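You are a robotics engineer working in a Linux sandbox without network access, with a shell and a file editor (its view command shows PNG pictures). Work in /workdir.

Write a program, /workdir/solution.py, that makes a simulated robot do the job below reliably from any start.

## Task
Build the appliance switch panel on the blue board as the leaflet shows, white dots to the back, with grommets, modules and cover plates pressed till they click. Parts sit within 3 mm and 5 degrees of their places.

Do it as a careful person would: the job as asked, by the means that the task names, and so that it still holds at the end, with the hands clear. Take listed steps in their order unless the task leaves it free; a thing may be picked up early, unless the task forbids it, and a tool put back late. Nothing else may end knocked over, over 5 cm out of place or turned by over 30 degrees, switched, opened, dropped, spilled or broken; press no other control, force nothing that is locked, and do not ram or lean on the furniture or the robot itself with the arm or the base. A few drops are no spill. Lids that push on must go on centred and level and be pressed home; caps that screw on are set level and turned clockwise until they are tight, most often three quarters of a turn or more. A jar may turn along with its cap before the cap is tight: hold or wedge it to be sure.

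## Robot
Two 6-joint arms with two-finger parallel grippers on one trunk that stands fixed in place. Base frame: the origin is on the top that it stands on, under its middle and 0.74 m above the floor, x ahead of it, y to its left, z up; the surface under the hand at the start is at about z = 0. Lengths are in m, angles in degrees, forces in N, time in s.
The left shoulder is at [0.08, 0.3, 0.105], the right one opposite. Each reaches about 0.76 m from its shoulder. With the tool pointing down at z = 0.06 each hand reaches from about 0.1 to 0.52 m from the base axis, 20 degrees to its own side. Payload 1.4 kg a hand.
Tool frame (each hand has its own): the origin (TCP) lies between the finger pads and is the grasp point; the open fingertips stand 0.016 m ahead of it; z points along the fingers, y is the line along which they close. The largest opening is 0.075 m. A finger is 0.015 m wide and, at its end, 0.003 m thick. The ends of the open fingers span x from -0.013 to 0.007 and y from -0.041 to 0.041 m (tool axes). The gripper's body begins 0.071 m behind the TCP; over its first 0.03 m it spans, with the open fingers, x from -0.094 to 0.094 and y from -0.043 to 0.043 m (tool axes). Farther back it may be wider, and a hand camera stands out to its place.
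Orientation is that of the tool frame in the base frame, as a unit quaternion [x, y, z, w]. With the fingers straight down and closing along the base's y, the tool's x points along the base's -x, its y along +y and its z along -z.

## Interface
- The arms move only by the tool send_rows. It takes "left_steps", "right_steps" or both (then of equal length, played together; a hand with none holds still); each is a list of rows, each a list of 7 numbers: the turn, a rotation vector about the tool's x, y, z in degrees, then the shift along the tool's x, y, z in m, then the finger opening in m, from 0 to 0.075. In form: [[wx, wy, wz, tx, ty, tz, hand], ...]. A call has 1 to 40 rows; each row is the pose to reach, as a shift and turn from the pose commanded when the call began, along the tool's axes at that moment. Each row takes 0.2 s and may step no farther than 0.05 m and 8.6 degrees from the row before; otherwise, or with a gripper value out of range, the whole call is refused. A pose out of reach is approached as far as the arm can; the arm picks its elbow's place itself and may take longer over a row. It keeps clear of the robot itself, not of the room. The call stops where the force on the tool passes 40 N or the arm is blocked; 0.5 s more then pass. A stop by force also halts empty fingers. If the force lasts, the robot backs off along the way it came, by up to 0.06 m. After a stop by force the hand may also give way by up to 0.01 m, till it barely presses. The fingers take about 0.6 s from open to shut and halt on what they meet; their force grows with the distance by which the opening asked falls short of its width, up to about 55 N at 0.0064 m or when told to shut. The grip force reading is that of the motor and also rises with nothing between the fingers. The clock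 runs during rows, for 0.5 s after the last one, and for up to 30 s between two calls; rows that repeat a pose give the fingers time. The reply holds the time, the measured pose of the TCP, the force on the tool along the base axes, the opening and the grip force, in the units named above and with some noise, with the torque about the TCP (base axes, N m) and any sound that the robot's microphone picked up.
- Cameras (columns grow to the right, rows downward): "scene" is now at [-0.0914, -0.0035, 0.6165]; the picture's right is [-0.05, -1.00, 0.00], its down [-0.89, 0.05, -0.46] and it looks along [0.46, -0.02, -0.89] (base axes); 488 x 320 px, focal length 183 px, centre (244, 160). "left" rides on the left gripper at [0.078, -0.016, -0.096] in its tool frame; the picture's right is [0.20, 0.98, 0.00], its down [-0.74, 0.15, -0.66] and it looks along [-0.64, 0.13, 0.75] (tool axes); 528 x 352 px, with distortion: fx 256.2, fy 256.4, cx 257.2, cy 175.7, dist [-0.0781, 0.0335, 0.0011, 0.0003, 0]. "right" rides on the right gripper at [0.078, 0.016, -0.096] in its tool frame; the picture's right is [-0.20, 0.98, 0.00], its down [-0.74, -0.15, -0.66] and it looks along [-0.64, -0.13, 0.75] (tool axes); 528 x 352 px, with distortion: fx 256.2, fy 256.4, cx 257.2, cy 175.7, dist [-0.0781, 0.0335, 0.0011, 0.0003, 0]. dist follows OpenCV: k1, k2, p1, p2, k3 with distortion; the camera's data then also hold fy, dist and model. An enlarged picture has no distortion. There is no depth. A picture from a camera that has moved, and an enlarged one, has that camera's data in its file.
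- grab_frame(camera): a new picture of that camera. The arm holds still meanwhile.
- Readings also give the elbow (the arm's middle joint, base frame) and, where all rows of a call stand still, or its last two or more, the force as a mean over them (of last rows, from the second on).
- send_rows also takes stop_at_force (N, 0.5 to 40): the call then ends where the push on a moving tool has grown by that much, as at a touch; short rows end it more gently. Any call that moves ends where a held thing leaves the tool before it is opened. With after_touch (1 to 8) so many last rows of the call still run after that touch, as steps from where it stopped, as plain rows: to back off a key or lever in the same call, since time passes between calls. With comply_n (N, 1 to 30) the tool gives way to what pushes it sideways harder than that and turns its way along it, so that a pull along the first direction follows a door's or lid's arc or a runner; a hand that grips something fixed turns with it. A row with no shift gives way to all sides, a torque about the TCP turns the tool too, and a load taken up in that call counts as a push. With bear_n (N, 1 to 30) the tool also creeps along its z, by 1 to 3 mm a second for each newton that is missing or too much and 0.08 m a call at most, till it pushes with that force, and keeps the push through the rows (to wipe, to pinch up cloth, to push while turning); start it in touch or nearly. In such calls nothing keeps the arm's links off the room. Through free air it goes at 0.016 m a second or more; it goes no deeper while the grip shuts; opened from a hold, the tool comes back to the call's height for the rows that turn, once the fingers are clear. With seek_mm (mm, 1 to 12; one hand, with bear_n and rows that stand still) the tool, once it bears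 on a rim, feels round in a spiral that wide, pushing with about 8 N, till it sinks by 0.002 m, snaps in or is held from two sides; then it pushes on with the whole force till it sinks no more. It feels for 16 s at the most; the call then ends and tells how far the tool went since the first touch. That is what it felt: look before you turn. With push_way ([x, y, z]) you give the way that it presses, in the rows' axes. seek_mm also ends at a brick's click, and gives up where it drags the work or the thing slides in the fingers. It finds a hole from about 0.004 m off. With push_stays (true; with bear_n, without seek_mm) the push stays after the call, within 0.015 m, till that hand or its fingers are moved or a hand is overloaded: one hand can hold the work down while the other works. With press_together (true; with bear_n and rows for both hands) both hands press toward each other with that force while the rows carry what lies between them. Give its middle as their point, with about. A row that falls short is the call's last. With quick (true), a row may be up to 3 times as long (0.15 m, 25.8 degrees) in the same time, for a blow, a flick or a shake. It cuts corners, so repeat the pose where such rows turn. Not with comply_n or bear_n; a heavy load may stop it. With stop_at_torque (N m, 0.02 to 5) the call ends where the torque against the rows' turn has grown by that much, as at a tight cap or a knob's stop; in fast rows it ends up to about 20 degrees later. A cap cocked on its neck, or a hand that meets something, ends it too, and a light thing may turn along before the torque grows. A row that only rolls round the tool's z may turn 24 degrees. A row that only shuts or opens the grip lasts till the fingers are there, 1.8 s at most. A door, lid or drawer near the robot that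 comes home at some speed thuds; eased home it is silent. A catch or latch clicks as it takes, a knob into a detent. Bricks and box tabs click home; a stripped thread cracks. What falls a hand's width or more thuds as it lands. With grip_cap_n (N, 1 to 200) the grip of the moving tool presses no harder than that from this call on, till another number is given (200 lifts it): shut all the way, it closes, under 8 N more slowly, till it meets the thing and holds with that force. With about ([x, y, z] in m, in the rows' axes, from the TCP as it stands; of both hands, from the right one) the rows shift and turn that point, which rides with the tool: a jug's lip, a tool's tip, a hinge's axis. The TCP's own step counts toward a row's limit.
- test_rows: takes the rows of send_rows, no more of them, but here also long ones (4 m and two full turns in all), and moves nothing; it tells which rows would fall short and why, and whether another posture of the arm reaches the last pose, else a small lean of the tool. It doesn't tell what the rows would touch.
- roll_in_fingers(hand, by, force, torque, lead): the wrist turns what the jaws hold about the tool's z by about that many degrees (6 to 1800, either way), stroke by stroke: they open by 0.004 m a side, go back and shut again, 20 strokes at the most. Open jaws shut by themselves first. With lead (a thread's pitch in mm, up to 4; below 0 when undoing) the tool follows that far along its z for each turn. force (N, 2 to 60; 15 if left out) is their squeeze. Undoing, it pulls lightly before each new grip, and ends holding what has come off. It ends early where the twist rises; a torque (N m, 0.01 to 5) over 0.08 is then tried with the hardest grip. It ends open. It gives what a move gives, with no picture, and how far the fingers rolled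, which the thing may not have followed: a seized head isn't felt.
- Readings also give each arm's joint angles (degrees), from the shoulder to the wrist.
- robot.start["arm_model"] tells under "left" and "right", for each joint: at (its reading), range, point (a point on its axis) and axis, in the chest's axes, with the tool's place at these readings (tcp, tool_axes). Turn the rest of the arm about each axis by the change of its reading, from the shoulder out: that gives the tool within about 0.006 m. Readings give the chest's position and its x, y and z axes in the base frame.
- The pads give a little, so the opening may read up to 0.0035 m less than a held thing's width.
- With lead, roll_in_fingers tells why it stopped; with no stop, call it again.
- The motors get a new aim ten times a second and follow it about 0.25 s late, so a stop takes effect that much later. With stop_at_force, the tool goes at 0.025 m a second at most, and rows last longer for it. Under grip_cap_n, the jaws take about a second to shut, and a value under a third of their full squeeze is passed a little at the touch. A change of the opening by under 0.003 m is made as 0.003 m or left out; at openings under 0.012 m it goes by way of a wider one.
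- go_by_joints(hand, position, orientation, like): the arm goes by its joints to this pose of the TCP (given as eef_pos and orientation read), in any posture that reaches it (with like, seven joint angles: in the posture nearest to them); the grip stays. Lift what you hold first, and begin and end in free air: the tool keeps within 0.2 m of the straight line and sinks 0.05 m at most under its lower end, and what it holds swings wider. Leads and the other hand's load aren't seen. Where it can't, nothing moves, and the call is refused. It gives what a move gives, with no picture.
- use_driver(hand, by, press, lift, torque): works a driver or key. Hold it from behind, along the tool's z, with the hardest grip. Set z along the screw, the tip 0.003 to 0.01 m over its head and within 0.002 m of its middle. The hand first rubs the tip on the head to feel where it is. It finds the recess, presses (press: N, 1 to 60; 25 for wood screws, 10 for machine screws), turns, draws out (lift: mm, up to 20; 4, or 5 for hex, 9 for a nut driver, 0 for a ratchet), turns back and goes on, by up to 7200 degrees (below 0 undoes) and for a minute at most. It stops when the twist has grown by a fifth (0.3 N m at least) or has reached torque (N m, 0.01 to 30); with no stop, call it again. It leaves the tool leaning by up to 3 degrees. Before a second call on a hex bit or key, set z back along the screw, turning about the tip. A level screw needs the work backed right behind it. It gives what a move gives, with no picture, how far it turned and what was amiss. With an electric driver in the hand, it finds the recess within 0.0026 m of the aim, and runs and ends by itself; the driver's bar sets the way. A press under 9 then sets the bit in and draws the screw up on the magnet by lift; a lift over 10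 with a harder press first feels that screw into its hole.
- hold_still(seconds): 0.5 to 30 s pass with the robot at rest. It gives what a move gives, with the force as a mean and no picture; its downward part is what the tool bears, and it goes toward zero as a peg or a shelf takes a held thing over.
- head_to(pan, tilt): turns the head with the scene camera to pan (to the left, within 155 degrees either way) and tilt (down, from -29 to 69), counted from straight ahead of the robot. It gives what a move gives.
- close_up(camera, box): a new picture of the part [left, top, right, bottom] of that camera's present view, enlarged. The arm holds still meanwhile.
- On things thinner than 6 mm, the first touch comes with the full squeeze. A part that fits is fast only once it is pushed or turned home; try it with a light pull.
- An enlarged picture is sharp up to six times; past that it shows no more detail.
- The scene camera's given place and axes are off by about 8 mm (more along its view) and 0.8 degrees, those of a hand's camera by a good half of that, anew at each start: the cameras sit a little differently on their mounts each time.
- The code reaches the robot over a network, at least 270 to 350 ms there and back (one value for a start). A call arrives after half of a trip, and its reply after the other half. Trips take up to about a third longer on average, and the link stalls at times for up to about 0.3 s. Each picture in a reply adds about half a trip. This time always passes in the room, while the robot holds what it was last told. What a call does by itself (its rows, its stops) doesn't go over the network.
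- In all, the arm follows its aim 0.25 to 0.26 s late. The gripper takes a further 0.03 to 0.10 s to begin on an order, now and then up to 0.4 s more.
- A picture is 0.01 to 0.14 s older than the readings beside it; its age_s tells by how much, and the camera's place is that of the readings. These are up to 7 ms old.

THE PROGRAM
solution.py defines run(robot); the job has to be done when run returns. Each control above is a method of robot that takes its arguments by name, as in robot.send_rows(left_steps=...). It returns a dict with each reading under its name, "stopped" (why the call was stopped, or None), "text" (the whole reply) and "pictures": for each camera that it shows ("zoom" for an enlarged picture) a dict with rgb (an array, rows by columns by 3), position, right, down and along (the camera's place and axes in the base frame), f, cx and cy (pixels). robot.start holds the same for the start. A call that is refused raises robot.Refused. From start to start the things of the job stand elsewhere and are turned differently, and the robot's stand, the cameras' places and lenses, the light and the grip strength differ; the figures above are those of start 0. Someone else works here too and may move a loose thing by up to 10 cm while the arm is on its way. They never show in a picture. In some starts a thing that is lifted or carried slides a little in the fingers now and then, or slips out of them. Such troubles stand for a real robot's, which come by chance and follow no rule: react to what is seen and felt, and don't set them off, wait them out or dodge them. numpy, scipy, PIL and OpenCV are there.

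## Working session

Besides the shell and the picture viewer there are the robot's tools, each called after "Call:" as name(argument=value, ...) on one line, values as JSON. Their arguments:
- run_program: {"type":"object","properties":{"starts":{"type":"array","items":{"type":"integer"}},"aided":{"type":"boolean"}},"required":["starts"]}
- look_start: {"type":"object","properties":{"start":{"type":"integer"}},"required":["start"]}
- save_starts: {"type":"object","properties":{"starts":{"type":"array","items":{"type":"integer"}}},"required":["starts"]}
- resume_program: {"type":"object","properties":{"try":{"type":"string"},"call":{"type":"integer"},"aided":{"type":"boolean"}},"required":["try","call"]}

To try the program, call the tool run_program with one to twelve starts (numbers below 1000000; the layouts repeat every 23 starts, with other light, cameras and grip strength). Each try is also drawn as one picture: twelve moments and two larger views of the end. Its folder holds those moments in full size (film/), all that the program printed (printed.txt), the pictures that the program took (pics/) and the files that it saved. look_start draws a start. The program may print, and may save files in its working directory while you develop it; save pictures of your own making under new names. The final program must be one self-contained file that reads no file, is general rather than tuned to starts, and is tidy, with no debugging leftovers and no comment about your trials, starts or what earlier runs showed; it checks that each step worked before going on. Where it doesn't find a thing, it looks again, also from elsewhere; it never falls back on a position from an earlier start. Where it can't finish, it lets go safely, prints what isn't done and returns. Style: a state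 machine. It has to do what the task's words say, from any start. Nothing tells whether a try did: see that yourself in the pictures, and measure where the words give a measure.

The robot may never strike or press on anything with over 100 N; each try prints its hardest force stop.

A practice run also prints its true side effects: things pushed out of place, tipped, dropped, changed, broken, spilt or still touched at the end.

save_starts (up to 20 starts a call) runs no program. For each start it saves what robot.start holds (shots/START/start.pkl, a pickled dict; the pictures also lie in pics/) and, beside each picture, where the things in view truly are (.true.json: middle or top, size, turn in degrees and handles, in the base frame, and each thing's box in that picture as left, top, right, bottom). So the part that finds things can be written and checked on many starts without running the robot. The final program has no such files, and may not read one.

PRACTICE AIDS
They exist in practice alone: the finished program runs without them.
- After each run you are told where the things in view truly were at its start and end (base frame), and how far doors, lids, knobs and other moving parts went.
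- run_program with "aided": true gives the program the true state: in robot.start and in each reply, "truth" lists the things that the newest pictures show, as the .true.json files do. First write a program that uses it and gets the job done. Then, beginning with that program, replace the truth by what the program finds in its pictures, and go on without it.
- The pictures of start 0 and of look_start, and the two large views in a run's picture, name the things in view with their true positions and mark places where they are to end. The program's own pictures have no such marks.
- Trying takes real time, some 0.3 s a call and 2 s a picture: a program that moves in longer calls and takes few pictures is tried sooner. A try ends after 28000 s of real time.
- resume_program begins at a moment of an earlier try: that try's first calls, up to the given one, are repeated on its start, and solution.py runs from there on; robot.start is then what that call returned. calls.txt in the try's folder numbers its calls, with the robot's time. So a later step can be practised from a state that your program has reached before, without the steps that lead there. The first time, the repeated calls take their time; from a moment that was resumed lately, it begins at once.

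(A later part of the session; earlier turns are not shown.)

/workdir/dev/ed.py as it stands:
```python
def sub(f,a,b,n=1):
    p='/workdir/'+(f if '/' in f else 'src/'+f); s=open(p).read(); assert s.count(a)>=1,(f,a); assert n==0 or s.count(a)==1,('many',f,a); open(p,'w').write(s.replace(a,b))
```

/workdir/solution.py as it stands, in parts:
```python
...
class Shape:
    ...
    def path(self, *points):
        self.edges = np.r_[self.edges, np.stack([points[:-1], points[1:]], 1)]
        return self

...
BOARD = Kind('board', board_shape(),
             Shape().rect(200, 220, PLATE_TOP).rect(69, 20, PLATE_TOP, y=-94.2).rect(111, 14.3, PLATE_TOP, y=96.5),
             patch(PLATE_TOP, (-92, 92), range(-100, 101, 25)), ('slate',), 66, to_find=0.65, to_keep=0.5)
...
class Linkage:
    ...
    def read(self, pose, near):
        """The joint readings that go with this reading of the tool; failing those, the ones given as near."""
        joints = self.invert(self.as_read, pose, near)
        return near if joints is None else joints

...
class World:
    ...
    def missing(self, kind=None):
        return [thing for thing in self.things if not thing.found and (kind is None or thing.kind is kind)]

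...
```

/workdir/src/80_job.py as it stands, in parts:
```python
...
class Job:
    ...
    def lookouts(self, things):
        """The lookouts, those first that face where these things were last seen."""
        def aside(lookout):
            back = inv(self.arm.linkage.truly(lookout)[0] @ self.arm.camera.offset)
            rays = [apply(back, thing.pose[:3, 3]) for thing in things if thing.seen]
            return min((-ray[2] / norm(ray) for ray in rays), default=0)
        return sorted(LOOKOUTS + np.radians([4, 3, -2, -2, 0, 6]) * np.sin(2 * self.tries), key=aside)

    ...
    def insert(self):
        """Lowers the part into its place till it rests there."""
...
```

```bash
cd /workdir && cat src/60_world* src/70_planner*
```

```text
# ---------------------------------------------------------------- world

AREA = np.array([[50.0, -640.0], [600.0, 280.0]])       # the part of the table that is searched
ON_TABLE = spread(0.2, 20, 40, 0.3)
NUDGED = spread(0, 6, 5, 0)
JOLTED = spread(0.5, 0.5, 1.5, 1.5)         # how far the hand may have moved unknown to its joints


class Thing(Body):
    """The board or a part. It rides on the table, the hand or the board."""

    def __init__(self, belief, kind, colour):
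        super().__init__(belief, None, np.eye(4), np.zeros(6))
        self.kind, self.colour = kind, colour
        self.seen = False       # it has a pose, if only an old one
        self.found = False      # it was there at the last look

    def __str__(self):
        return f'{self.colour} {self.kind.name}'

    @property
    def corners(self):
        return apply(self.pose, self.kind.shape.corners)

    @property
    def middle(self):
        return apply(self.pose, self.kind.shape.middle)

    @property
    def placed(self):
        """Whether its pose is known, and that of the thing it rides on."""
        return self.found and (not isinstance(self.parent, Thing) or self.parent.placed)

    def put_down(self, deviations):
        """Takes it as standing on the table, under where it is."""
        self.attach(None, shift(*self.pose[:2, 3]) @ turn(z=heading(self.pose)), deviations)


class World:
    """Finds the things with the arm's camera and keeps track of them."""

    def __init__(self, belief, arm):
        self.belief, self.arm = belief, arm
        self.board = Thing(belief, BOARD, 'slate')
        self.stand = Thing(belief, STAND, 'white')
        self.things = [self.board, self.stand] + [Thing(belief, step.kind, step.colour) for step in LEAFLET]

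    def scene(self, but=None):
        """All that may hide a thing from the camera."""
        back = inv(self.arm.camera.pose)
        things = [(thing.kind.shape, back @ thing.pose) for thing in self.things
                  if thing.placed and thing is not but and (but is None or thing.parent is not but)]
        return [(hand_shape(round(self.arm.opening)), inv(self.arm.camera.offset)), *things]

    def built(self, thing):
        """A thing's shape with the parts that ride on it."""
        shape = Shape().add(thing.kind.shape, np.eye(4))
        for part in self.things:
            if part.found and part.parent is thing:
                shape.add(part.kind.shape, part.offset)
        return shape

    def fit(self, view, thing, slack=np.zeros(6)):
        pose, _, cov = thing.seen_from(self.arm.camera)
        return view.match(self.built(thing), pose, cov + np.diag(slack ** 2), self.scene(thing))

    def track(self, view, thing, slack=NUDGED):
        """Corrects a thing's pose from a picture. False if it isn't within the slack of where it was."""
        match, wider = self.fit(view, thing), self.fit(view, thing, slack + JOLTED)
        moved = wider.support > match.support + 0.05
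        if max(match.support, wider.support * moved) < thing.kind.to_keep:
            return False
        if moved:
            self.belief.loosen(thing.slot, slack)
            self.belief.loosen(self.arm.hand.slot, JOLTED)
        thing.observe(self.arm.camera, wider if moved else match)
        return True

    def look(self, thing, slack=NUDGED):
        return self.track(self.arm.snap(thing.corners), thing, slack)

    def confirm(self, view, thing, slack=NUDGED):
        """As track; if that fails it takes a second, wider picture, and then gives the thing up as lost."""
        thing.found = self.track(view, thing, slack) or self.track(self.arm.snap(), thing, 2 * slack)
        if not thing.found:
            raise Setback(f'the {thing} is not where it was')

    def review(self, view):
        """Checks that the loose things in this picture are still where they were."""
        for thing in self.things:
            if thing.found and thing.parent is None:
                match = self.fit(view, thing)
                if thing is self.stand:
                    thing.found = match.share < 0.25 or match.support > STAND.to_keep
                elif match.share > 0.8 and match.support < 0.6:
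                    thing.found = self.look(thing)
                elif match.share > 0.5 and match.support > 0.6:
                    thing.observe(self.arm.camera, match)

    def discover(self):
        """Looks for the missing things from where the arm stands."""
        view = self.arm.snap()
        self.review(view)
        for kind in KINDS:
            for pose in self.candidates(view, kind) if self.missing(kind) else ():
                if self.missing(kind) and not self.taken(kind, pose):
                    self.identify(kind, pose)
            if self.board.found and not self.stand.found:
                self.find_stand(view)

    def find_stand(self, view):
        """Looks for the leaflet behind the board, so that the hand can keep off it."""
        back, cov = inv(self.arm.camera.pose), np.diag(spread(0.5, 4, 14, 2) ** 2)
        x, y = self.board.pose[:2, 3]
        seeds = [shift(x + ahead, y + aside) @ turn(z=-90) for ahead in range(140, 320, 25) for aside in range(-160, 121, 28)]
        matches = [view.match(STAND.shape, back @ seed, cov, self.scene()) for seed in seeds]
        match = max(matches, key=lambda match: match.support * (match.share > 0.23))
        if match.support > STAND.to_find and match.share > 0.23:
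            self.adopt(self.stand, match)

    def adopt(self, thing, match):
        """Takes a match for a thing that stands on the table."""
        thing.parent, thing.offset = None, self.arm.camera.pose @ match.pose
        thing.put_down(ON_TABLE)
        thing.observe(self.arm.camera, match._replace(cov=match.cov + np.diag(spread(1, 0.3, 2, 2) ** 2) * (thing is self.stand)))
        thing.seen = thing.found = True

    def missing(self, kind=None):
        return [thing for thing in self.things if not thing.found and (kind is None or thing.kind is kind)]

    def taken(self, kind, pose):
        """Whether something known already explains what the camera shows there."""
        eye = self.arm.camera.pose[:3, 3]
        top = apply(self.arm.camera.pose @ pose, np.array([0, 0, kind.top]))
        for thing in self.things:
            if thing.found and thing.parent is None and thing is not self.stand:
                ray = apply(inv(thing.pose), np.linspace(top, top + 0.1 * (eye - top), 8))
                if (np.abs(ray[:, :2]) < thing.kind.shape.extent + 5).all(1).any():
                    return True
        return False

    def candidates(self, view, kind):
        """The poses at which this picture may show a missing thing of this kind, the likeliest first."""
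        scene, missing = self.scene(), self.missing(kind)
        slides = (0, -PITCH, PITCH) if kind is YOKE else (0,)       # a yoke's windows look alike
        matches = [view.match(self.built(missing[0]), pose @ shift(x), spotting_cov(kind, pose), scene)
                   for pose in view.spot(self.arm.camera.pose, kind, AREA)
                   if not self.taken(kind, pose) and view.tint(kind, pose, scene) in [thing.colour for thing in missing]
                   for x in slides]
        matches = [match for match in matches if match.support > kind.to_find - 0.13 and match.share > 0.5]
        return [match.pose for match in sorted(matches, key=lambda match: -match.support)]

    def identify(self, kind, pose):
        """Takes a closer look at what may be a missing thing."""
        arm, scene, cov = self.arm, self.scene(), spotting_cov(kind, pose)
        shape = self.built(self.missing(kind)[0])
        view = arm.snap(apply(arm.camera.pose @ pose, 1.2 * shape.corners))
        match = view.match(shape, pose, cov, scene)
        if kind is SWITCH:
            whiteness = [view.colour(apply(match.pose @ turn(z=yaw), DOT)).min() for yaw in (0, 180)]
            if max(whiteness) < 1.25 * min(whiteness):
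                return
            match = view.match(shape, match.pose @ turn(z=180 * np.argmax(whiteness)), cov / 4, scene)
        colour, place = view.tint(kind, match.pose, scene), arm.camera.pose @ match.pose
        things = [thing for thing in self.missing(kind) if thing.colour == colour]
        plain = not kind.shape.small or view.plain(apply(match.pose, kind.patch))
        if things and plain and match.support > kind.to_find and match.share > (0.5 if kind is BOARD else 0.75):
            self.adopt(min(things, key=lambda thing: apart(thing.pose, place)[0]), match)


def spotting_cov(kind, pose):
    """How far a thing may be from where the camera has spotted it: most of all along the line of sight."""
    cov, eye = np.diag(spread(2.5, 4, 1.5 if kind.shape.small else 4, 1.5) ** 2), inv(pose)[:3, 3]
    cov[3:, 3:] += np.outer(eye, eye) * 0.03 ** 2
    return cov
# ---------------------------------------------------------------- planner

# hold: the tool's pose in the part's axes; width: of the part there; opening: of the fingers before and after.
Grip = namedtuple('Grip', 'hold width opening')
# goal: the part's pose on the board, or on the table if it is only put down for a better hold.
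Plan = namedtuple('Plan', 'grip goal on_board')
HOVER = 22.0            # how high over its hold the hand takes its last look
LEANS = (0, 6, 12, 18, 24, 30, 36, -10, -20, -30, -37, -44, -50)
IN_VIEW = np.array([-25, 0, 150])       # a point of the tool that its camera sees well past the fingers
POST = Shape().solid(circle(84, 0), circle(84, 700))
ARM_FOOT = Shape().solid(circle(84, 0), circle(84, 130))


def hold(kind, side, lean, along=0.0):
    """The tool's pose in a part's axes. At side 0 the camera is on its right; the hand leans that way."""
    tips = shift(along, 0, kind.grip + 6 * abs(np.sin(lean * DEG)))
    return tips @ turn(z=side) @ turn(x=180) @ turn(y=-lean) @ shift(z=-FINGERTIP)


def holds(kind, easy):
    """The ways to hold a part of this kind, with its width between the fingers, the best first."""
    sides = range(0, 360, 15) if kind is GROMMET else (0, 180, 270, 90) if kind.shape.small else (0, 180)
    ways = itertools.product(sides, LEANS[:2] if easy else LEANS, (0,) if easy or kind.shape.small else (0, 25, 50))
    ways = sorted(ways, key=lambda way: abs(way[1]) + 0.6 * way[2] + 20 * (way[0] % 180 == 90))
    found = [(hold(kind, side, lean, along), kind.waist[0 if side % 180 == 90 else 1]) for side, lean, along in ways]
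    if kind.bar and not easy:
        ways = itertools.product(LEANS, (90, 270), (-1, 1))
        found += [(hold(kind, side, lean, end * (kind.waist[0] - kind.bar) / 2), kind.bar) for lean, side, end in ways]
    return found


def outline(shape, z):
    """Points all round a shape, at this height."""
    corners = rectangle(*2 * shape.extent, z)
    return np.concatenate([np.linspace(corners[i - 1], corners[i], 10) for i in range(4)])


def backed(tool, distance):
    return tool @ shift(z=-distance)


class Planner:
    """Chooses holds and routes that the arm can reach and that keep clear of things."""

    def __init__(self, arm, world):
        self.arm, self.world = arm, world

    def obstacles(self, but=None):
        """For each thing in the way its shape, the inverse of its pose and the berth to give it."""
        fixed = [(POST, np.eye(4), 0), (ARM_FOOT, shift(*-self.arm.linkage.base), 0)]
        return fixed + [(thing.kind.shape, inv(thing.pose), 10 * (thing.kind is STAND))
                        for thing in self.world.things if thing.seen and thing is not but]

    @staticmethod
    def clearance(pose, spheres, obstacles, floor=-3):
        points, radii = apply(pose, spheres[:, :3]), spheres[:, 3]
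        gap = (points[:, 2] - radii).min() - floor
        for shape, back, berth in obstacles:
            local = apply(back, points)
            near = np.abs(local[:, :2]).max(1) - radii < shape.extent.max() + berth + 20
            if near.any():
                gap = min(gap, (shape.distance(local[near]) - radii[near]).min() - berth)
        return gap

    def reaches(self, tool, before, opening, obstacles, room):
        """Whether the hand can come straight to this pose from the one before, with this much room."""
        if any(self.arm.linkage.solve(pose, margin=4) is None for pose in (before, tool)):
            return False
        spheres = hand_spheres(opening, self.arm.camera.offset)
        way = (tool + share * (before - tool) for share in np.linspace(0, 1.5, 6))
        clear = all(self.clearance(pose, spheres, obstacles) > room for pose in way)
        return clear and self.spares_itself(tool, before, opening, min(2 + 4 * room, 7))

    def spares_itself(self, tool, before, opening, margin):
        """Whether the arm can get down to these poses and up again, even if they turn out that much closer in."""
        linkage = self.arm.linkage
        way = min(linkage.outward(tool), tool[:3, 3] * (1, 1, 0), key=norm)
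        if norm(way) > CLOSE_IN:
            return True
        tool, before = (shift(*-margin * way / norm(way)) @ pose for pose in (tool, before))
        poses = [linkage.lifted(before, rise) for rise in (96, 64, 32, 16, 0)] + [linkage.lifted(tool, rise) for rise in (0, 16, 32)]
        path = [linkage.solve_leaning(pose) for pose in poses]
        return all(joints is not None for joints in path) and self.arm.allows(path, opening)

    def takes(self, kind, pose, obstacles, easy=False):
        """The grips with which a part can be taken from this pose; the easy ones are upright and have room."""
        for room, spare in ((3, 12), (1.2, 7), (0.2, 4))[:1 if easy else 3]:
            for grasp, width in holds(kind, easy):
                if self.reaches(pose @ grasp, backed(pose @ grasp, HOVER), width + spare, obstacles, room):
                    yield Grip(grasp, width, width + spare)

    def fitting(self, kind, grips, seat, obstacles):
        """A plan that puts a part home with one of these grips, or None."""
        seats = [seat @ turn(z=yaw) for yaw in range(0, 360, 30)] if kind is GROMMET else [seat]
        for grip in grips:
            if grip.width in kind.waist and -grip.hold[2, 2] > np.cos(21 * DEG) and apply(grip.hold, TIPS)[2] < kind.grip + 4:
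                for goal in sorted(seats, key=lambda goal: abs(heading(goal @ grip.hold))):
                    tool = self.world.board.pose @ goal @ grip.hold
                    if self.reaches(tool, raised(tool, kind.entry - kind.seat + 6), grip.width + 3, obstacles, 0.2):
                        return Plan(grip, goal, True)
        return None

    def free_places(self, part, obstacles):
        """Poses on the table with room round them, the nearest first."""
        rim = np.insert(outline(part.kind.shape, 15), 3, 0, axis=1)
        spots = [part.pose[:2, 3]] + [np.array([x, y]) for x in range(180, 470, 30) for y in range(-480, 130, 30)]
        for x, y in sorted(spots, key=lambda spot: norm(spot - part.pose[:2, 3])):
            for yaw in (-90, -65, -115):
                pose = shift(x, y) @ turn(z=yaw)
                if norm(self.arm.linkage.outward(pose)) > CLOSE_IN and self.clearance(pose, rim, obstacles) > 12:
                    yield pose

    def resting(self, grips, places, obstacles):
        """A plan that puts a part down at one of these places with one of these grips, or None."""
        for grip, pose in itertools.product(grips, places):
            if self.reaches(pose @ grip.hold, raised(pose @ grip.hold, 10), grip.opening, obstacles, 1.2):
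                return Plan(grip, pose, False)
        return None

    def plan(self, part, grips, seat, fitter):
        """Puts a part home with one of these grips, or else down where the fitter's planner finds it easy."""
        kind, obstacles = part.kind, self.obstacles(part)
        grips, spare = itertools.tee(grips)
        plan = self.fitting(kind, grips, seat, obstacles) if self.arm is fitter.arm and part.found else None
        grips = list(itertools.islice(spare, 8)) if plan is None else []
        if grips:
            places = (pose for pose in self.free_places(part, obstacles)
                      if fitter.fitting(kind, fitter.takes(kind, pose, obstacles, easy=True), seat, obstacles))
            plan = self.resting(grips, itertools.islice(places, 30), obstacles)
        return plan

    def vantages(self, thing):
        """Joint readings from which the camera has a close view of a thing, each from another side."""
        linkage, place = self.arm.linkage, shift(*thing.middle)
        x, y, _ = linkage.outward(place)
        poses = [place @ turn(z=np.arctan2(y, x) / DEG + side) @ turn(x=180) @ shift(*-IN_VIEW) for side in (90, 270, 180, 135, 225)]
        return [joints for joints in (linkage.solve_leaning(pose, IN_VIEW) for pose in poses) if joints is not None]

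    def route(self, goal, opening, load):
        """The joint readings that lead up, and those that lead across and down to this pose of the hand or these readings."""
        arm, linkage = self.arm, self.arm.linkage
        opening = max(arm.opening, opening)
        spheres, obstacles = hand_spheres(opening, arm.camera.offset), self.obstacles(load)
        if load is not None:
            rim = apply(load.offset, outline(load.kind.shape, 0))
            spheres = np.r_[spheres, np.c_[rim, np.zeros(len(rim))]]
        rises = np.arange(0, 161, 16)
        ups = [arm.joints] + [linkage.solve_leaning(linkage.lifted(arm.hand.pose, rise)) for rise in rises[1:]]
        downs = [goal] if goal.ndim == 1 else [linkage.solve_leaning(linkage.lifted(goal, rise)) for rise in rises]
        ups, downs = (list(itertools.takewhile(lambda joints: joints is not None, leg)) for leg in (ups, downs))
        heights = sorted(itertools.product(range(len(ups)), range(len(downs))), key=norm)
        for room, (i, j) in itertools.product((14, 3), heights):
            count = int(np.abs(ups[i] - downs[j]).max() / (2.5 * DEG)) + 3
            across = np.linspace(ups[i], downs[j], count)
            scattered = across[np.argsort(np.arange(-1, count - 1) * 0.618 % 1)]
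            if all(self.clearance(linkage.truly(joints)[0], spheres, obstacles, floor=30) > room for joints in scattered):
                if arm.allows(across[::count // 30 + 1], opening + 10):
                    return ups[1:i + 1], downs[j::-1]
        raise NoWay('there is no free way')
```

```bash
cd /workdir && cat src/80_job*; cat dev/build.py; cat dev/ed.py; ls dev; ls
```

```text
# ---------------------------------------------------------------- job

# Joint readings, in degrees, from which the hand camera looks down on the table.
LOOKOUTS = np.radians([(-10, -25, 110, 70, 50, 90), (-45, 5, 85, 85, 50, 90), (-55, -20, 110, 85, 50, 90),
                       (10, -20, 110, 85, 50, 90), (30, 20, 65, 80, 50, 90), (35, 5, 85, 80, 50, 90),
                       (-15, 5, 80, 78, 60, 90), (-80, -10, 100, 85, 50, 90),
                       (-15, -5, 95, 80, 130, -90), (55, -20, 110, 85, 130, -90)])
PARKED = np.radians((-50, -30, 110, 75, 90, 0))
TRIES = 12              # for each step of the leaflet
PRESSES = (6, 10, 14, 18, 22, 26, 30, 34, 37, 42, 48)       # N
DITHER = ((0, 0), (0, 0.7), (0, -0.7), (0.7, 0), (-0.7, 0))     # of the aim, after a part has jammed
IN_HAND, SLID, SEATED = spread(1.5, 2, 1.2, 1), spread(7, 4, 4, 4), spread(0.4, 0.7, 0.6, 0.4)
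ROUGH, FINE, LINED_UP = spread(1.5, 1.5, 1.5, 4), spread(1, 1, 1, 0.8), spread(0.6, 0.6, 0.6, 1.8)
AS_PLANNED, HOME = spread(3, 4, 3, 1.8), spread(3.5, 3.5, 2.2, 1.8)


class State(Enum):
    PREPARE = auto()
    SEARCH = auto()
    CHOOSE = auto()
    SWAP = auto()
    APPROACH = auto()
    GRASP = auto()
    CARRY = auto()
    SET_DOWN = auto()
    ALIGN = auto()
    INSERT = auto()
    PRESS = auto()
    RELEASE = auto()
    CHECK = auto()
    RECOVER = auto()
    GIVE_UP = auto()
    FINISH = auto()
    END = auto()


AFTER_SETBACK = {State.GIVE_UP: State.FINISH, State.FINISH: State.END}      # all other states go on to RECOVER


class Job:
    """The state machine. Each state is a method that gives the next state or raises a Setback.

    The right arm, the fitter, builds the panel; the left one hands on what is out of its reach.
    """

    def __init__(self, robot):
        self.robot, self.belief = robot, Belief()
        self.fitter, self.helper = (Arm(robot, side, self.belief) for side in ('right', 'left'))
        self.world = World(self.belief, self.fitter)
        self.board = self.world.board
        self.fitted = []        # the parts of the steps that are done
        self.part = self.plan = None
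        self.tries = self.misses = self.jams = 0

    def run(self, state=State.PREPARE):
        while state is not State.END:
            try:
                state = getattr(self, state.name.lower())()
            except (Setback, self.robot.Refused) as setback:
                print(f'{state.name}: {setback}')
                self.misses += state in (State.APPROACH, State.GRASP)
                self.jams += state in (State.INSERT, State.PRESS)
                state = AFTER_SETBACK.get(state, State.RECOVER)
        for step in LEAFLET[len(self.fitted):]:
            print(f'Not done: the {step.colour} {step.kind.name} in the {"back" if step.y == BACK else "front"} box.')

    # What the states share.

    @property
    def arm(self):
        return self.world.arm

    @property
    def other_arm(self):
        return self.helper if self.arm is self.fitter else self.fitter

    @property
    def planner(self):
        return Planner(self.arm, self.world)

    @property
    def step(self):
        return LEAFLET[len(self.fitted)]

    @property
    def load(self):
        """The part in hand, if any."""
        return self.part if self.part is not None and self.part.parent is self.arm.hand else None

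    @property
    def present_grip(self):
        return self.plan.grip._replace(hold=inv(self.part.offset))

    @property
    def held_as_planned(self):
        return within(off(self.present_grip.hold, self.plan.grip.hold), AS_PLANNED)

    @property
    def clicked(self):
        return self.arm.sounds[-1:] in (['snap'], ['click'])

    @property
    def host(self):
        """What the part of this step fits into, and that thing's own seat on the board."""
        step = self.step
        for done, part in reversed(list(zip(LEAFLET, self.fitted))):
            if done.y == step.y and done.kind is step.kind.host and (done.kind is YOKE or done.x == step.x):
                return part, seat_of(done)
        return self.board, np.eye(4)

    @property
    def target(self):
        """Where the part in hand is to end."""
        host, seat = self.host
        return host.pose @ inv(seat) @ self.plan.goal if self.plan.on_board else self.plan.goal

    def hand_at(self, height):
        """The hand's pose that holds the part this high over its target."""
        place = raised(self.target, height) @ shift(*DITHER[self.jams % len(DITHER)])
        return self.arm.attainable(place @ inv(self.part.offset))

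    def go(self, goal, opening=0.0):
        """Takes the hand up, across and down; the fingers go to this opening once they are up."""
        arm, pace = self.arm, 35 if self.load is None else 20
        up, onward = self.planner.route(goal, opening, self.load)
        arm.travel(up, pace)
        arm.asked = opening
        arm.travel(onward, pace)

    def withdraw(self, goal):
        """Draws the hand off to this pose. False if it is held back each time."""
        goal = self.arm.attainable(goal)
        return any(self.arm.reach(goal, ROUGH) for _ in range(3))

    def lookouts(self, things):
        """The lookouts, those first that face where these things were last seen."""
        def aside(lookout):
            back = inv(self.arm.linkage.truly(lookout)[0] @ self.arm.camera.offset)
            rays = [apply(back, thing.pose[:3, 3]) for thing in things if thing.seen]
            return min((-ray[2] / norm(ray) for ray in rays), default=0)
        return sorted(LOOKOUTS + np.radians([4, 3, -2, -2, 0, 6]) * np.sin(2 * self.tries), key=aside)

    def survey(self, lookout):
        self.go(lookout)
        if self.load is None and not self.arm.calibrated:
            self.arm.calibrate()
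        self.world.discover()

    def watch(self):
        """Looks at the part and at its place, and gives its twist from there."""
        part, world, host = self.part, self.world, self.host[0]
        around = apply(self.target, rectangle(*2 * part.kind.shape.extent + 40, part.kind.entry - part.kind.seat))
        view = self.arm.snap(np.r_[part.corners, around])
        world.confirm(view, self.board)
        if host is not self.board:
            world.track(view, host, SEATED)
        world.confirm(view, part, SLID)
        return off(part.pose, self.target)

    # The states.

    def prepare(self):
        for arm, posture in ((self.helper, PARKED), (self.fitter, LOOKOUTS[0])):
            arm.travel([np.r_[arm.joints[0], posture[1:]], posture])
        return State.SEARCH

    def search(self):
        """Looks from one place after another till nothing is missing."""
        for lookout in self.lookouts(self.world.missing()):
            if all(thing is self.load for thing in self.world.missing()):
                break
            with suppress(NoWay):
                self.survey(lookout)
        return State.CHOOSE

    def choose(self):
        """Picks the part for the next step, the arm, the grip and where to take it."""
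        if len(self.fitted) == len(LEAFLET):
            return State.FINISH
        self.tries += 1
        if self.tries > TRIES:
            return State.GIVE_UP
        if not self.board.found:
            raise Setback('the board is not to be found')
        step, fitter = self.step, Planner(self.fitter, self.world)
        if self.load is not None:
            plan = self.planner.plan(self.part, [self.present_grip], seat_of(step), fitter)
            if plan is None:
                raise Setback(f'there is no place for the {self.part}')
            self.plan = plan
            return State.CARRY
        parts = [thing for thing in self.world.things if thing.found and thing not in self.fitted
                 and thing.kind is step.kind and thing.colour == step.colour]
        parts = [part for part in parts if part.parent is self.board] or parts
        for arm in (self.arm, self.other_arm):
            planner = Planner(arm, self.world)
            for part in sorted(parts, key=lambda part: norm(part.pose[:3, 3] - arm.linkage.base)):
                grips = rotated(planner.takes(part.kind, part.pose, planner.obstacles(part)), self.misses)
                plan = planner.plan(part, grips, seat_of(step), fitter)
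                if plan is not None:
                    self.part, self.plan = part, plan
                    return State.APPROACH if arm is self.arm else State.SWAP
        raise Setback(f'no {step.colour} {step.kind.name} is in reach')

    def swap(self):
        """Parks one arm and brings out the other."""
        self.go(PARKED)
        self.world.arm = self.other_arm
        self.survey(self.lookouts([self.part])[0])
        return State.SEARCH

    def approach(self):
        """Brings the open fingers round the part, looking at it on the way."""
        arm, part, grip = self.arm, self.part, self.plan.grip
        planned = part.pose
        self.go(backed(planned @ grip.hold, HOVER + 20), grip.opening)
        for distance, limits in ((HOVER, ROUGH), (0, FINE), (0, FINE)):
            self.world.confirm(arm.snap(part.corners), part)
            if not within(off(part.pose, planned), spread(8, 8, 10, 10)):
                return State.CHOOSE
            goal = backed(part.pose @ grip.hold, distance)
            if not arm.reach(goal, limits) and not within(off(arm.hand.pose, goal), 3.5 * limits):
                raise Setback(f'the fingers meet something at the {part}')
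        return State.GRASP

    def grasp(self):
        """Shuts the fingers, lifts the part a little and sees how it is held."""
        arm, part, grip = self.arm, self.part, self.plan.grip
        arm.grip(0)
        if not -5 < arm.opening - grip.width < 7:
            arm.grip(grip.opening)
            raise Setback(f'the fingers have missed the {part}')
        offset = inv(arm.hand.pose) @ part.pose
        part.attach(arm.hand, shift(y=inv(grip.hold)[1, 3] - offset[1, 3]) @ offset, IN_HAND)
        if not arm.reach(arm.attainable(raised(arm.hand.pose, 10)), ROUGH):
            raise Setback(f'the {part} does not come up')
        self.world.confirm(arm.snap(part.corners), part, SLID)
        return State.CARRY if self.held_as_planned else State.CHOOSE

    def carry(self):
        kind = self.part.kind
        self.go(self.hand_at(kind.hover - kind.seat if self.plan.on_board else 15))
        return State.ALIGN if self.plan.on_board else State.SET_DOWN

    def set_down(self):
        """Lowers the part on to the table and lets go of it."""
        arm, part = self.arm, self.part
        part.found = self.world.look(part, SLID)
        for height in (6, -1):
            if not arm.reach(self.hand_at(height), LINED_UP, pace=3):
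                break
        arm.push()
        arm.grip(self.plan.grip.opening)
        part.put_down(spread(0.2, 3, 2, 0.3))
        self.withdraw(backed(arm.hand.pose, HOVER))
        return State.SEARCH if arm is self.fitter else State.SWAP

    def align(self):
        """Lines the part up, by sight, just over where it starts to fit."""
        kind = self.part.kind
        entry = kind.entry - kind.seat
        self.belief.loosen(self.board.slot, spread(0.05, 0.3, 0.7, 0.1))
        self.belief.loosen(self.part.slot, IN_HAND / 4)
        self.arm.sounds.clear()
        self.watch()
        for height, limits in ((entry + 12, ROUGH), (entry + 4, LINED_UP)):
            for _ in range(3):
                if not self.held_as_planned:
                    return State.CHOOSE
                if not self.arm.reach(self.hand_at(height), limits, pace=4):
                    raise Setback(f'the {self.part} does not get over its place')
                self.watch()
                if within(off(self.arm.hand.pose, self.hand_at(height)), 1.4 * limits):
                    break
        return State.INSERT

    def insert(self):
        """Lowers the part into its place till it rests there."""
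        kind = self.part.kind
        entry = kind.entry - kind.seat
        for height in np.linspace(entry - 3, 0.5, int(entry / 8) + 2):
            if not self.arm.reach(self.hand_at(height), spread(1.2, 1.2, 0.7, 2), pace=2):
                break
        self.arm.push(3, self.part.pose[:3, 3])
        if not within(self.watch(), spread(5, 5, 2.5, 4.5)):
            raise Setback(f'the {self.part} has jammed')
        return State.PRESS

    def press(self):
        """Presses the part home: lightly, or harder and harder if it has to click."""
        point, clicks = self.part.pose[:3, 3], self.part.kind.clicks
        for force in PRESSES if clicks else PRESSES[:1]:
            if self.clicked or not self.arm.push(force, point):
                break
        self.arm.push(4, point)
        if clicks and not self.clicked:
            raise Setback(f'the {self.part} does not click')
        return State.RELEASE

    def release(self):
        """Lets go of the part in its place and draws the fingers off it."""
        arm, part = self.arm, self.part
        arm.grip(max(arm.opening + 1, self.plan.grip.width) + 4)
        part.attach(self.board, inv(self.board.pose) @ self.target, SEATED)
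        self.belief.loosen(arm.hand.slot, JOLTED)
        self.withdraw(raised(arm.hand.pose, max(BOX_RIM - part.kind.seat, 0) + 14))
        return State.CHECK

    def check(self):
        """A part is home if its click has held, or else if it is seen there. If not, it is taken again."""
        part = self.part
        if self.clicked if part.kind.clicks else within(self.watch(), HOME):
            self.fitted.append(part)
            self.tries = self.misses = self.jams = 0
        else:
            print(f'CHECK: the {part} is not home')
        return State.CHOOSE

    def recover(self):
        """Lets up and finds out whether the part is still in hand."""
        self.tries += 1
        if self.tries > TRIES:
            return State.GIVE_UP
        self.arm.push()
        if self.load is not None and self.arm.opening < 0.6 * self.plan.grip.width:
            print(f'RECOVER: the {self.part} has slipped out')
            self.part.put_down(ON_TABLE)
            self.part.found = False
        return State.SWAP if self.arm is self.helper and self.load is None else State.SEARCH

    def give_up(self):
        """Puts down what is in hand."""
        if self.load is not None:
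            planner, obstacles = self.planner, self.planner.obstacles(self.part)
            self.plan = planner.resting([self.present_grip], planner.free_places(self.part, obstacles), obstacles) or self.plan
            self.carry()
            self.set_down()
        return State.FINISH

    def finish(self):
        self.go(PARKED)
        return State.END


def rotated(choices, count):
    """The choices, with so many of the first moved to the end."""
    first = list(itertools.islice(choices, count))
    return itertools.chain(choices, first)


def seat_of(step):
    return shift(step.x, step.y, step.kind.seat)


def run(robot):
    Job(robot).run()
"""build.py [extra dev files...]: concatenates src/*.py (+ extras) into solution.py; always writes dev/core.py"""
import sys,glob
core='\n\n'.join(open(f).read() for f in sorted(glob.glob('/workdir/src/*.py')))
open('/workdir/dev/core.py','w').write(core)
open('/workdir/solution.py','w').write(core+''.join('\n\n'+open('/workdir/dev/'+f).read() for f in sys.argv[1:]))
def sub(f,a,b,n=1):
    p='/workdir/'+(f if '/' in f else 'src/'+f); s=open(p).read(); assert s.count(a)>=1,(f,a); assert n==0 or s.count(a)==1,('many',f,a); open(p,'w').write(s.replace(a,b))
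D4.pkl
__pycache__
ba.py
ba2.py
ba3.py
brief.py
build.py
cal1.py
cal4.pkl
cal5.py
cal5_011_start1.pkl
cal5_011_start13.pkl
cal5_011_start4.pkl
cal6.py
core.py
core_old.py
cover.py
cover2.py
db.py
db2.py
db3.py
dbg.py
dd.py
drop.py
e1.py
e2.py
e3.py
e4.py
ed.py
ev.py
fing.py
fr1.py
kin0.py
lay.py
leaf.py
leaf2.py
lg.py
mod0.py
mot0.py
mot1.py
opt.py
ov.py
pw.py
rec.py
rp.py
selfD.pkl
selfan.py
selfan2.py
selfmap.py
selfmap2.py
sh.py
show.py
stiff.py
sup.py
t1.py
t10.py
t11.py
t12.py
t13.py
t14.py
t15.py
t16.py
t17.py
t18.py
t19.py
t2.py
t3.py
t4.py
t5.py
t6.py
t7.py
t8.py
t9.py
trace.py
truth.py
vis0.py
dev
mont.py
pics
runs
shots
solution.py
src
src_v1
src_v2
src_v3
src_v4
start0
```

```bash
cd /workdir && for f in dd drop trace rec opt dbg ev brief; do echo "=== $f"; cat dev/$f.py; done; ls runs; ls /tmp/*.png | head -3; cat /tmp/mk.py
```

```text
=== dd
"""the drop data set"""
from dbg import *
from t12 import mock
import core
def records(starts=(0,3,7,9,12,13,15,16,18,1),run='027'):
    G=core.__dict__
    if '_load' not in G: exec(open('/workdir/dev/rec.py').read().replace('View.__init__,View.match=_init,_match',''),G)
    for s in starts:
        L=load(f'{run}_start{s}')[1]
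        for r in pickle.load(open(f'/workdir/runs/{run}_start{s}/drops.pkl','rb')):
            r['s']=s; r['L']=L; r['key']='%d:%d'%(s,r['i']); yield r
def setup(r):
    L,i=r['L'],r['i']; P=[L[i+1+k][2]['pictures']['zoom'] for k in range(16)]; wide=L[i][2]['pictures']['zoom']
    import os; fn='/tmp/big_%s.png'%r['key']; K=lambda p,k=1:np.array([[p['f']*k,0,p['cx']*k-.5],[0,p['f']*k,p['cy']*k-.5],[0,0,1]]); p0=dict(f=wide['f']*4,cx=wide['cx']*4,cy=wide['cy']*4)
    if not os.path.exists(fn):
        up=cv2.resize(wide['rgb'],None,fx=4,fy=4,interpolation=cv2.INTER_CUBIC).astype(np.float32); big=up.copy()
        for p in P:
            H=K(wide,4)@inv(K(p)); t=cv2.warpPerspective(p['rgb'].astype(np.float32),H,(2112,1408),flags=cv2.INTER_CUBIC,borderMode=cv2.BORDER_REPLICATE); m=cv2.warpPerspective(np.ones((352,528),np.float32),H,(2112,1408))>.99
            lo=cv2.GaussianBlur(up,(0,0),14)/(cv2.GaussianBlur(np.where(m[...,None],t,up*(t[m].mean(0)/up[m].mean(0))).astype(np.float32),(0,0),14)+1e-3); big[m]=(t*lo)[m]
        cv2.imwrite(fn,np.clip(big,0,255).astype(np.uint8))
    big=cv2.imread(fn)
    class R:
        Refused=KeyError; calls=0
        def test_rows(s,**k): return dict(text='')
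        def close_up(s,camera,box):
            s.calls+=1
            if box==[0,0,528,352]: return dict(pictures=dict(zoom=wide))
            q=np.array(box,float).reshape(2,2); q=(q-(257.2,175.7))/256.3; q=q/(1-.078*(q**2).sum(1,keepdims=True)+.0335*(q**2).sum(1,keepdims=True)**2)*p0['f']+(p0['cx'],p0['cy']); l,t,rr,b=np.clip(np.rint(q),0,(2112,1408)).astype(int).ravel(); k=528/(rr-l); h=int(round((b-t)*k)); im=cv2.resize(big[t:b,l:rr],(528,h),interpolation=cv2.INTER_AREA)
            return dict(pictures=dict(zoom=dict(rgb=im,f=p0['f']*k,cx=(p0['cx']-l)*k,cy=(p0['cy']-t)*h/(b-t))))
    J=core._load(r['job'],R()); part=J.world.things[r['what'][0]]
    for a in(J.fitter,J.helper): a.lens.lens=None
    name=[t for t in (r['truth'] or []) if core.kind_of(t['name']) is part.kind and (len(part.kind.colours)==1 or t['name'].startswith(part.colour))]
    known=[t.middle for t in J.world.things if t.found and t.kind is part.kind]
    name=[t for t in name if all(norm(np.array(t['centre'])*1e3-k)>14 for k in known)]
    return J,part,name,P
if __name__=='__main__':
    ims=[]
    for r in records():
        if r['what'][1]: continue
        J,part,T,P=setup(r)
        if not ims: print([(p['f'],p['cx'],p['cy']) for p in P[:6]])
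        print(r['key'],part,part.pose[:2,3].round(),[(np.round(np.array(t['centre'])*1e3),t['tilt']) for t in T])
        im=J.arm.snap(apply(shift(*part.pose[:2,3],30),rectangle(170,170,0))).rgb.copy(); cv2.putText(im,r['key']+' '+str(part),(4,30),0,1,(255,0,255),2); ims.append(im)
    mont(ims[:24],4,.75); mont(ims[24:],4,.75,'m2')
=== drop
_BUILD=[0,2,2,3,4,6,8,10,12,13,15,5]
def _mosaic(J,robot,rec,what):
    a=J.arm; W=J.world; i=len(robot.log); a.snap()
    for y in range(4):
        for x in range(4): robot.close_up(camera=a.side,box=[132*x,88*y,132*x+132,88*y+88])
    rec.append(dict(i=i,what=what,job=_dump(J),truth=robot.log[i][2].get('truth')))
def run(robot):
    global _STOP
    robot=Rec(robot); rec=[]
    seed=int(abs(robot.start['right_joint angles'][1])*10+abs(robot.start['head pan, tilt'][0])*100); rng=np.random.default_rng(seed)
    try:
        J=Job(robot); _STOP=_BUILD[seed%12]; J.finish=lambda:State.END; _trace(J,robot); J.run(); W=J.world; a=J.arm
        loose=[t for t in W.things[2:] if t not in J.fitted and t.found]
        order=loose[:2]+[loose[2:][i] for i in rng.permutation(len(loose[2:]))[:5]]
        for part in order:
            try:
                robot.tag='drop'; P=J.planner; g=next(P.takes(part.kind,part.pose,P.obstacles(part)),None)
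                if g is None: continue
                step=[s for s in LEAFLET if s.kind is part.kind and s.colour==part.colour][0]
                J.part,J.plan=part,Plan(g,seat_of(step),True)
                if J.approach() is not State.GRASP: continue
                J.grasp()
                goal=a.attainable(raised(W.board.pose@seat_of(step),part.kind.hover-part.kind.seat)@inv(part.offset))
                up,on=J.planner.route(goal,0,part); a.travel(up,20); u=rng.uniform(.45,1.05); j0=a.joints
                if u<1:
                    a.travel([j0+(on[0]-j0)*u],20)
                else: a.travel(on,20)
                a.asked=g.width+14; a.send([a.aim]*2+[a.aim@shift(*rng.normal(size=2)*4*k,0) for k in(1,)])
                print('DROP',part,part.pose[:3,3].round(),a.reply.get('heard'))
                part.put_down(ON_TABLE); part.found=False
                for k,v in enumerate(J.planner.vantages(part)[:2]+[J.lookouts([part])[0]]):
                    with suppress(NoWay):
                        J.go(v); W.review(a.snap()); _mosaic(J,robot,rec,(W.things.index(part),k))
            except Setback as e:
                print('SETBACK',e)
                if J.load: break
        _print('built',len(J.fitted),'views',len(rec))
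    finally: robot.save(); _pk.dump(rec,open('drops.pkl','wb'))
=== trace
_STOP=globals().get('_STOP',17); _RESUME=globals().get('_RESUME')
def _trace(J,robot):
    for st in State:
        n=st.name.lower()
        if hasattr(J,n):
            def w(f=getattr(J,n),n=n):
                robot.tag=n
                if n=='choose' and len(J.fitted)>=_STOP: return State.FINISH
                if n in('choose','recover','search'): robot.chk[len(robot.log),n]=_dump(J)
                x=''
                if n=='approach': g=J.plan.grip; x='%s at %s side %d lean %d%s%s'%(J.part,J.part.pose[:3,3].round(),heading(g.hold),np.degrees(np.arccos(-g.hold[2,2])),'' if J.plan.on_board else ' RELAY','' if J.arm is J.fitter else ' LEFT')
                if n=='carry': x='open %.1f in hand %s'%(J.arm.opening,off(J.present_grip.hold,J.plan.grip.hold)*_U)
                if n=='release': x='F %s'%[round(max(l[2].get('right_contact_force',[0,0,0])[2] for l in robot.log[-3:]))]
                print('[%d t%.0f] %s %s'%(len(robot.log),J.arm.reply['clock'],n,x))
                r=f()
                if n=='search': print('   missing',[str(t) for t in J.world.missing()])
                return r
            setattr(J,n,w)
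    def watch(f=J.watch):
        e=f(); s=[x['r'][3] for x in _FITS if x['i']==len(robot.log)-1][::2]
        print('     %d'%(len(robot.log)-1),e*_U,'F',np.array(J.arm.reply['right_contact_force']),np.array(s)); return e
    J.watch=watch
_print=print
def print(*a):
    with open('trace.txt','a') as f: _print(*a,file=f)
def run(robot):
    robot=Rec(robot)
    try:
        if _RESUME: J=_load(_b64.b85decode(_RESUME[1]),robot); state=State[_RESUME[0].upper()]
        else: J=Job(robot); state=State.PREPARE
        _trace(J,robot); J.run(state); _print('fitted',len(J.fitted),'calls',len(robot.log))
    finally: robot.save()
=== rec
import pickle as _pk, time as _time, sys as _sys, io as _io, zlib as _zl, base64 as _b64
np.set_printoptions(precision=2,suppress=True,linewidth=200)
_U=np.r_[[1/DEG]*3,[1]*3]
_FITS=[]; _REC=[]
def _name(shape):
    for k in KINDS+(STAND,):
        if k.shape is shape: return k.name
    for k in KINDS:
        if len(shape.corners)>=len(k.shape.corners) and np.allclose(shape.corners[:len(k.shape.corners)],k.shape.corners) and np.allclose(shape.edges[:len(k.shape.edges)],k.shape.edges): return k.name
    return float(2*abs(shape.corners[0,1]))
_vi,_vm=View.__init__,View.match
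def _init(s,p):
    _vi(s,p); s.index=len(_REC[0].log)-1 if _REC else -1
def _match(s,shape,pose,cov,scene):
    r=_vm(s,shape,pose,cov,scene); f=_sys._getframe(1)
    _FITS.append(dict(i=s.index,by=f.f_code.co_name+'<'+f.f_back.f_code.co_name,shape=_name(shape),pose=pose,cov=cov,scene=[(_name(a),b) for a,b in scene],r=tuple(r)))
    return r
View.__init__,View.match=_init,_match
def _slim(r): return {**r,'pictures':{c:{a:b for a,b in p.items() if a!='rgb'} for c,p in (r.get('pictures') or {}).items()}}
class Rec:
    """records every call"""
    def __init__(s,robot): s._r=robot; s.start=robot.start; s.log=[]; s.Refused=robot.Refused; s.tag=''; _REC[:]=[s]; _FITS.clear(); s.chk={}
    def __getattr__(s,n):
        def f(**k):
            r=getattr(s._r,n)(**k); s.log.append((n,k,_slim(r),s.tag))
            ex=[x for x in r.get('text','').split('\n') if x and not x.startswith(('left_','right_','chest','head','clock','left joints','right joints','stops so far'))]
            if ex and n not in('close_up','grab_frame','test_rows'): print('   >>',len(s.log)-1,' | '.join(ex)[:300])
            return r
        return f
    def save(s): _pk.dump((s.start,s.log),open('log.pkl','wb')); _pk.dump(_FITS,open('fits.pkl','wb')); _pk.dump(s.chk,open('chk.pkl','wb'))
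def _dump(J):
    """the job's state, with classes, kinds and the robot by name"""
    G=globals(); names={id(v):k for k,v in G.items() if isinstance(v,(Kind,type,Shape)) and not k.startswith('_') and (not isinstance(v,type) or v.__module__==Job.__module__)}
    class P(_pk.Pickler):
        def persistent_id(s,o):
            if o is J.robot: return 'robot'
            if isinstance(o,View): return ('view',o.focal,tuple(o.centre),tuple(o.size))
            return names.get(id(o))
    b=_io.BytesIO(); keep=[a.reply for a in(J.fitter,J.helper)]
    for a in(J.fitter,J.helper): a.reply={k:v for k,v in a.reply.items() if k not in('pictures','truth','arm_model')}
    P(b).dump({k:v for k,v in J.__dict__.items() if not callable(v) or k=='robot'})
    J.fitter.reply,J.helper.reply=keep
    return _zl.compress(b.getvalue(),1)
def _load(data,robot):
    class Un(_pk.Unpickler):
        def persistent_load(s,p):
            if p=='robot': return robot
            if isinstance(p,tuple):
                v=View.__new__(View); v.focal,v.centre,v.size=p[1],np.array(p[2]),np.array(p[3]); return v
            return globals()[p]
    J=Job.__new__(Job); J.__dict__.update(Un(_io.BytesIO(_zl.decompress(data))).load()); return J
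def kind_of(n):
    for k,w in((BOARD,'mounting board'),(YOKE,'grid yoke'),(SWITCH,'switch module'),(CARRIER,'fuse carrier'),(FUSE,'fuse module'),(BLANK,'blank module'),(GROMMET,'cable grommet'),(COVER,'brass cover')):
        if w in n: return k
=== opt
_STOP=17
=== dbg
import sys,pickle,time; sys.path.insert(0,'/workdir/dev')
from core import *
from sh import load,mont,rundir
np.set_printoptions(precision=2,suppress=True,linewidth=200)
U=np.r_[[1/DEG]*3,[1]*3]
def draw(view,items,scene=(),k=2,im=None):
    if im is None: im=cv2.resize((255*(view.rgb/255.)**.7).astype(np.uint8),None,fx=k,fy=k,interpolation=cv2.INTER_CUBIC)
    for sh,T in items:
        P,_,_=view.samples(sh,T,[s for s in scene if s[1] is not T])
        for x,y in np.round((view.project(P)+.5)*k-.5).astype(int): im[y,x]=(255,0,255); im[y,x+1]=(0,255,0); im[y+1,x]=(255,0,255); im[y+1,x+1]=(0,255,0)
    return im
class Fake:
    def __init__(s,run): s.start,s.log=load(run); s.i=0
    def __getattr__(s,n):
        def f(**k):
            while s.log[s.i][0]!=n: s.i+=1
            s.i+=1; s.last=s.log[s.i-1][2]; return s.last
        return f
import glob
KN={k.name:k for k in KINDS+(STAND,)}
def shape_of(n): return KN[n].shape if isinstance(n,str) else hand_shape(round(n,1))
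def guess_name(f):
    n=f['shape']
    if isinstance(n,str) or 'calibrate' in f['by']: return n
    return {220:'board',50:'yoke',59:'cover',34.6:'module',0:'grommet',24.5:'carrier',297:'leaflet'}.get(round(n,1),n)
KN['module']=FUSE
def fits(d):
    d=rundir(d); L=load(d.split('/')[-1])[1]; F=pickle.load(open(d+'/fits.pkl','rb')); V={}
    for f in F:
        f['pic']=list(L[f['i']][2]['pictures'].values())[0]; f['r']=Match(*f['r']); f['shape']=guess_name(f); f['sc']=[(shape_of(a),b) for a,b in f['scene']]; f['run']=d.split('/')[-1]
    return F
def job(run,i=None):
    """the job's state at the last checkpoint up to call i"""
    import core
    G=core.__dict__
    if '_load' not in G: exec(open('/workdir/dev/rec.py').read().replace('View.__init__,View.match=_init,_match',''),G)
    C=pickle.load(open(rundir(run)+'/chk.pkl','rb')); key=[k for k in C if i is None or k[0]<=i][-1]
    class R: Refused=KeyError
    return G['_load'](C[key],R())
=== ev
"""ev.py run [starts]: only the unusual lines"""
import sys,subprocess,glob,re
ss=sys.argv[2:] or sorted((d.split('start')[1] for d in glob.glob(f'/workdir/runs/{sys.argv[1]}_*')),key=int)
for s in ss:
    print('==',s); n=0
    for l in subprocess.run(['python3','brief.py',f'{sys.argv[1]}:{s}'],capture_output=True,text=True).stdout.split('\n'):
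        if '<' in l or 'RELAY' in l and 'cover' not in l or 'LEFT' in l:
            l=re.sub(r'c\(o\d+ x0.0 z0.0 r0\)|\d+:rec |\d+:sea ?|\(right hand\)|>> |in row \d+ ','',l); l=re.sub(r'<(\w+): the arm was stopped on its way \(.*?\)>',r'<\1 stop>',l).replace('the held thing left the tool','LEFT-TOOL')
            n+=1
            if n<8: print(re.sub(r' +',' ',l)[:420])
=== brief
"""brief.py run [from to]: compact trace"""
import sys,glob,re
from sh import rundir
d=rundir(sys.argv[1]); out=''; a,b=(map(int,sys.argv[2:4]) if len(sys.argv)>2 else (0,99999)); i=0; prev=''
for l in open(d+'/trace.txt'):
    l=l.rstrip(); m=re.match(r'\[(\d+) t\d+\] (\w+) *(.*)',l); w=re.match(r' +(\d+) \[(.*?)\]',l)
    if m: i=int(m[1])
    if not a<=i<=b or l.startswith(('....','Not done')) or 'missing []' in l: continue
    if m:
        if m[2]=='approach': out+='\n%d %s'%(i,m[3].replace(' side 0','').replace(' lean 0',''))
        elif m[2]=='carry':
            v=[float(x) for x in re.findall(r'-?[\d.]+',m[3])]; out+=' c(o%.0f x%.1f z%.1f r%.0f)'%(v[0],v[4],v[6],max(map(abs,v[1:4])))
        elif m[2]=='release': out+=' F%.0f'%float(re.findall(r'-?[\d.]+',m[3])[-1])
        elif m[2] not in('choose','grasp','press','check'): out+=' %d:%s'%(i,m[2][:3])
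        prev=m[2]
    elif w:
        v=[float(x) for x in w[2].split()]
        out+='.' if prev=='align' else ' (%.1f %.1f %.1f)'%tuple(v[3:])
    elif 'heard' in l and '|' not in l: out+=' '+l.split('heard:')[1].strip().upper()
    else: out+=' <'+re.sub(r' +',' ',l.replace('right hand out of reach, approached as far as the arm can','OOR').replace('; the commanded pose is now the measured one','')).strip()[:130]+'>'
print(re.sub(r' +',' ',out))
002_start1
003_start0
004_start19
005_start0
006_start0
007_start0
008_start0
009_start0
010_start0
011_start1
011_start13
011_start4
011_start9
012_start0
012_start4
013_start0
014_start0
015_start0
016_start2
016_start3
016_start5
016_start6
016_start7
016_start8
017_start2
017_start3
018_start3
018_start5
018_start7
019_start7
020_start7
021_start7
022_start0
022_start1
022_start13
022_start5
023_start0
024_start0
025_start0
025_start1
025_start13
025_start14
025_start17
025_start3
025_start5
025_start6
026_start0
026_start10
026_start11
026_start13
026_start2
026_start3
026_start4
026_start5
026_start6
026_start7
026_start8
026_start9
027_start0
027_start1
027_start12
027_start13
027_start15
027_start16
027_start17
027_start18
027_start3
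027_start6
027_start7
027_start9
028_start0
import sys; sys.path.insert(0,'/workdir/dev')
from dd import *
for n,r in enumerate(records()):
    if n%2==int(sys.argv[1]): setup(r)ls: cannot access '/tmp/*.png': No such file or directory
```

```bash
cd /workdir && cat > /tmp/e.py <<'E'
import sys; sys.path.insert(0,'/workdir/dev')
from ed import sub
sub('80_job.py','''        """Looks from one place after another till nothing is missing."""
        for lookout in self.lookouts(self.world.missing()):
            if all(thing is self.load for thing in self.world.missing()):
                break
''','''        """Looks from one place after another till nothing is missing; with a part in hand, only for the board."""
        wanted = self.world.missing(None if self.load is None else BOARD)
        for lookout in self.lookouts(wanted):
            if all(thing.found for thing in wanted):
                break
''')
sub('80_job.py','TRIES = 12 ','TRIES = 18 ')
sub('dev/dd.py',"t=cv2.warpPerspective(p['rgb'].astype(np.float32),H,(2112,1408),","t=cv2.warpPerspective(p['rgb'].astype(np.float32),H,up.shape[1::-1],")
sub('dev/dd.py',"np.ones((352,528),np.float32),H,(2112,1408))","np.ones(p['rgb'].shape[:2],np.float32),H,up.shape[1::-1])")
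sub('dev/dd.py',"np.clip(np.rint(q),0,(2112,1408))","np.clip(np.rint(q),0,big.shape[1::-1])")
E
python3 /tmp/e.py && python3 dev/build.py rec.py opt.py trace.py && python3 -c "import ast;ast.parse(open('solution.py').read())" && cat dev/t12.py | head -30; cat dev/sh.py
```

```text
from lay import *
def mock(J):
    class R:
        Refused=KeyError
        def test_rows(s,**k): return dict(text='')
    J.robot=J.fitter.robot=J.helper.robot=R()
if __name__=='__main__':
    J=job('025:0',200); W=J.world; mock(J)
    for t in W.things: print(t,np.r_[t.pose[:3,3],heading(t.pose)].round(),t.found,t.parent is None)
    st,L=load('025_start0')
    for i in range(44,82,4): print(i,L[i][0],L[i][2]['text'][:260])
    st,L=load('025_start6')
    for i in range(52,136,8): print(i,L[i][0],len(L[i][1].get('right_steps',[])),L[i][2]['text'][:260])
"""sh.py run cols scale [tags or indices or a:b] -> pics/m.png"""
import sys,pickle,glob,numpy as np,cv2
from PIL import Image
def rundir(d): return sorted(glob.glob('/workdir/runs/*'))[-1] if d=='last' else sorted(glob.glob('/workdir/runs/'+(d.replace(':','_start') if ':' in d else d if '_' in d else d+'_*')))[-1]
class Lazy(dict):
    def __missing__(s,k):
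        assert k=='rgb'; return np.array(Image.open(s['file']))[...,:3]
def load(d):
    d=rundir(d); st,L=pickle.load(open(d+'/log.pkl','rb')); Z=[r for n,k,r,t in L if n=='close_up']
    fs=sorted(glob.glob(d+'/pics/*zoom.png'),key=lambda f:int(f.split('/')[-1].split('_')[0]))
    for r,f in zip(Z[::-1],fs[::-1]): r['pictures']['zoom']=Lazy(r['pictures']['zoom'],file=f)
    return st,L
def mont(ims,cols,k=1,out='m'):
    w,h=int(528*k),int(352*k); M=np.zeros((h*((len(ims)+cols-1)//cols),w*cols,3),np.uint8)
    for i,m in enumerate(ims): M[i//cols*h:][:h,i%cols*w:][:,:w]=cv2.resize(m,(w,h),interpolation=cv2.INTER_AREA if m.shape[1]>w else cv2.INTER_CUBIC)
    Image.fromarray(M).save(f'/workdir/pics/{out}.png')
if __name__=='__main__':
    st,L=load(sys.argv[1]); sel=sys.argv[4:]; ims=[]
    for i,(n,k,r,tag) in enumerate(L):
        if n=='close_up' and(tag in sel or str(i) in sel or any(':' in s and int(s.split(':')[0])<=i<int(s.split(':')[1]) for s in sel)):
            m=r['pictures']['zoom']['rgb'].copy(); cv2.putText(m,str(i),(4,22),0,.7,(255,0,255),2); ims.append(m)
    mont(ims,int(sys.argv[2]),float(sys.argv[3])); print(len(ims))
```

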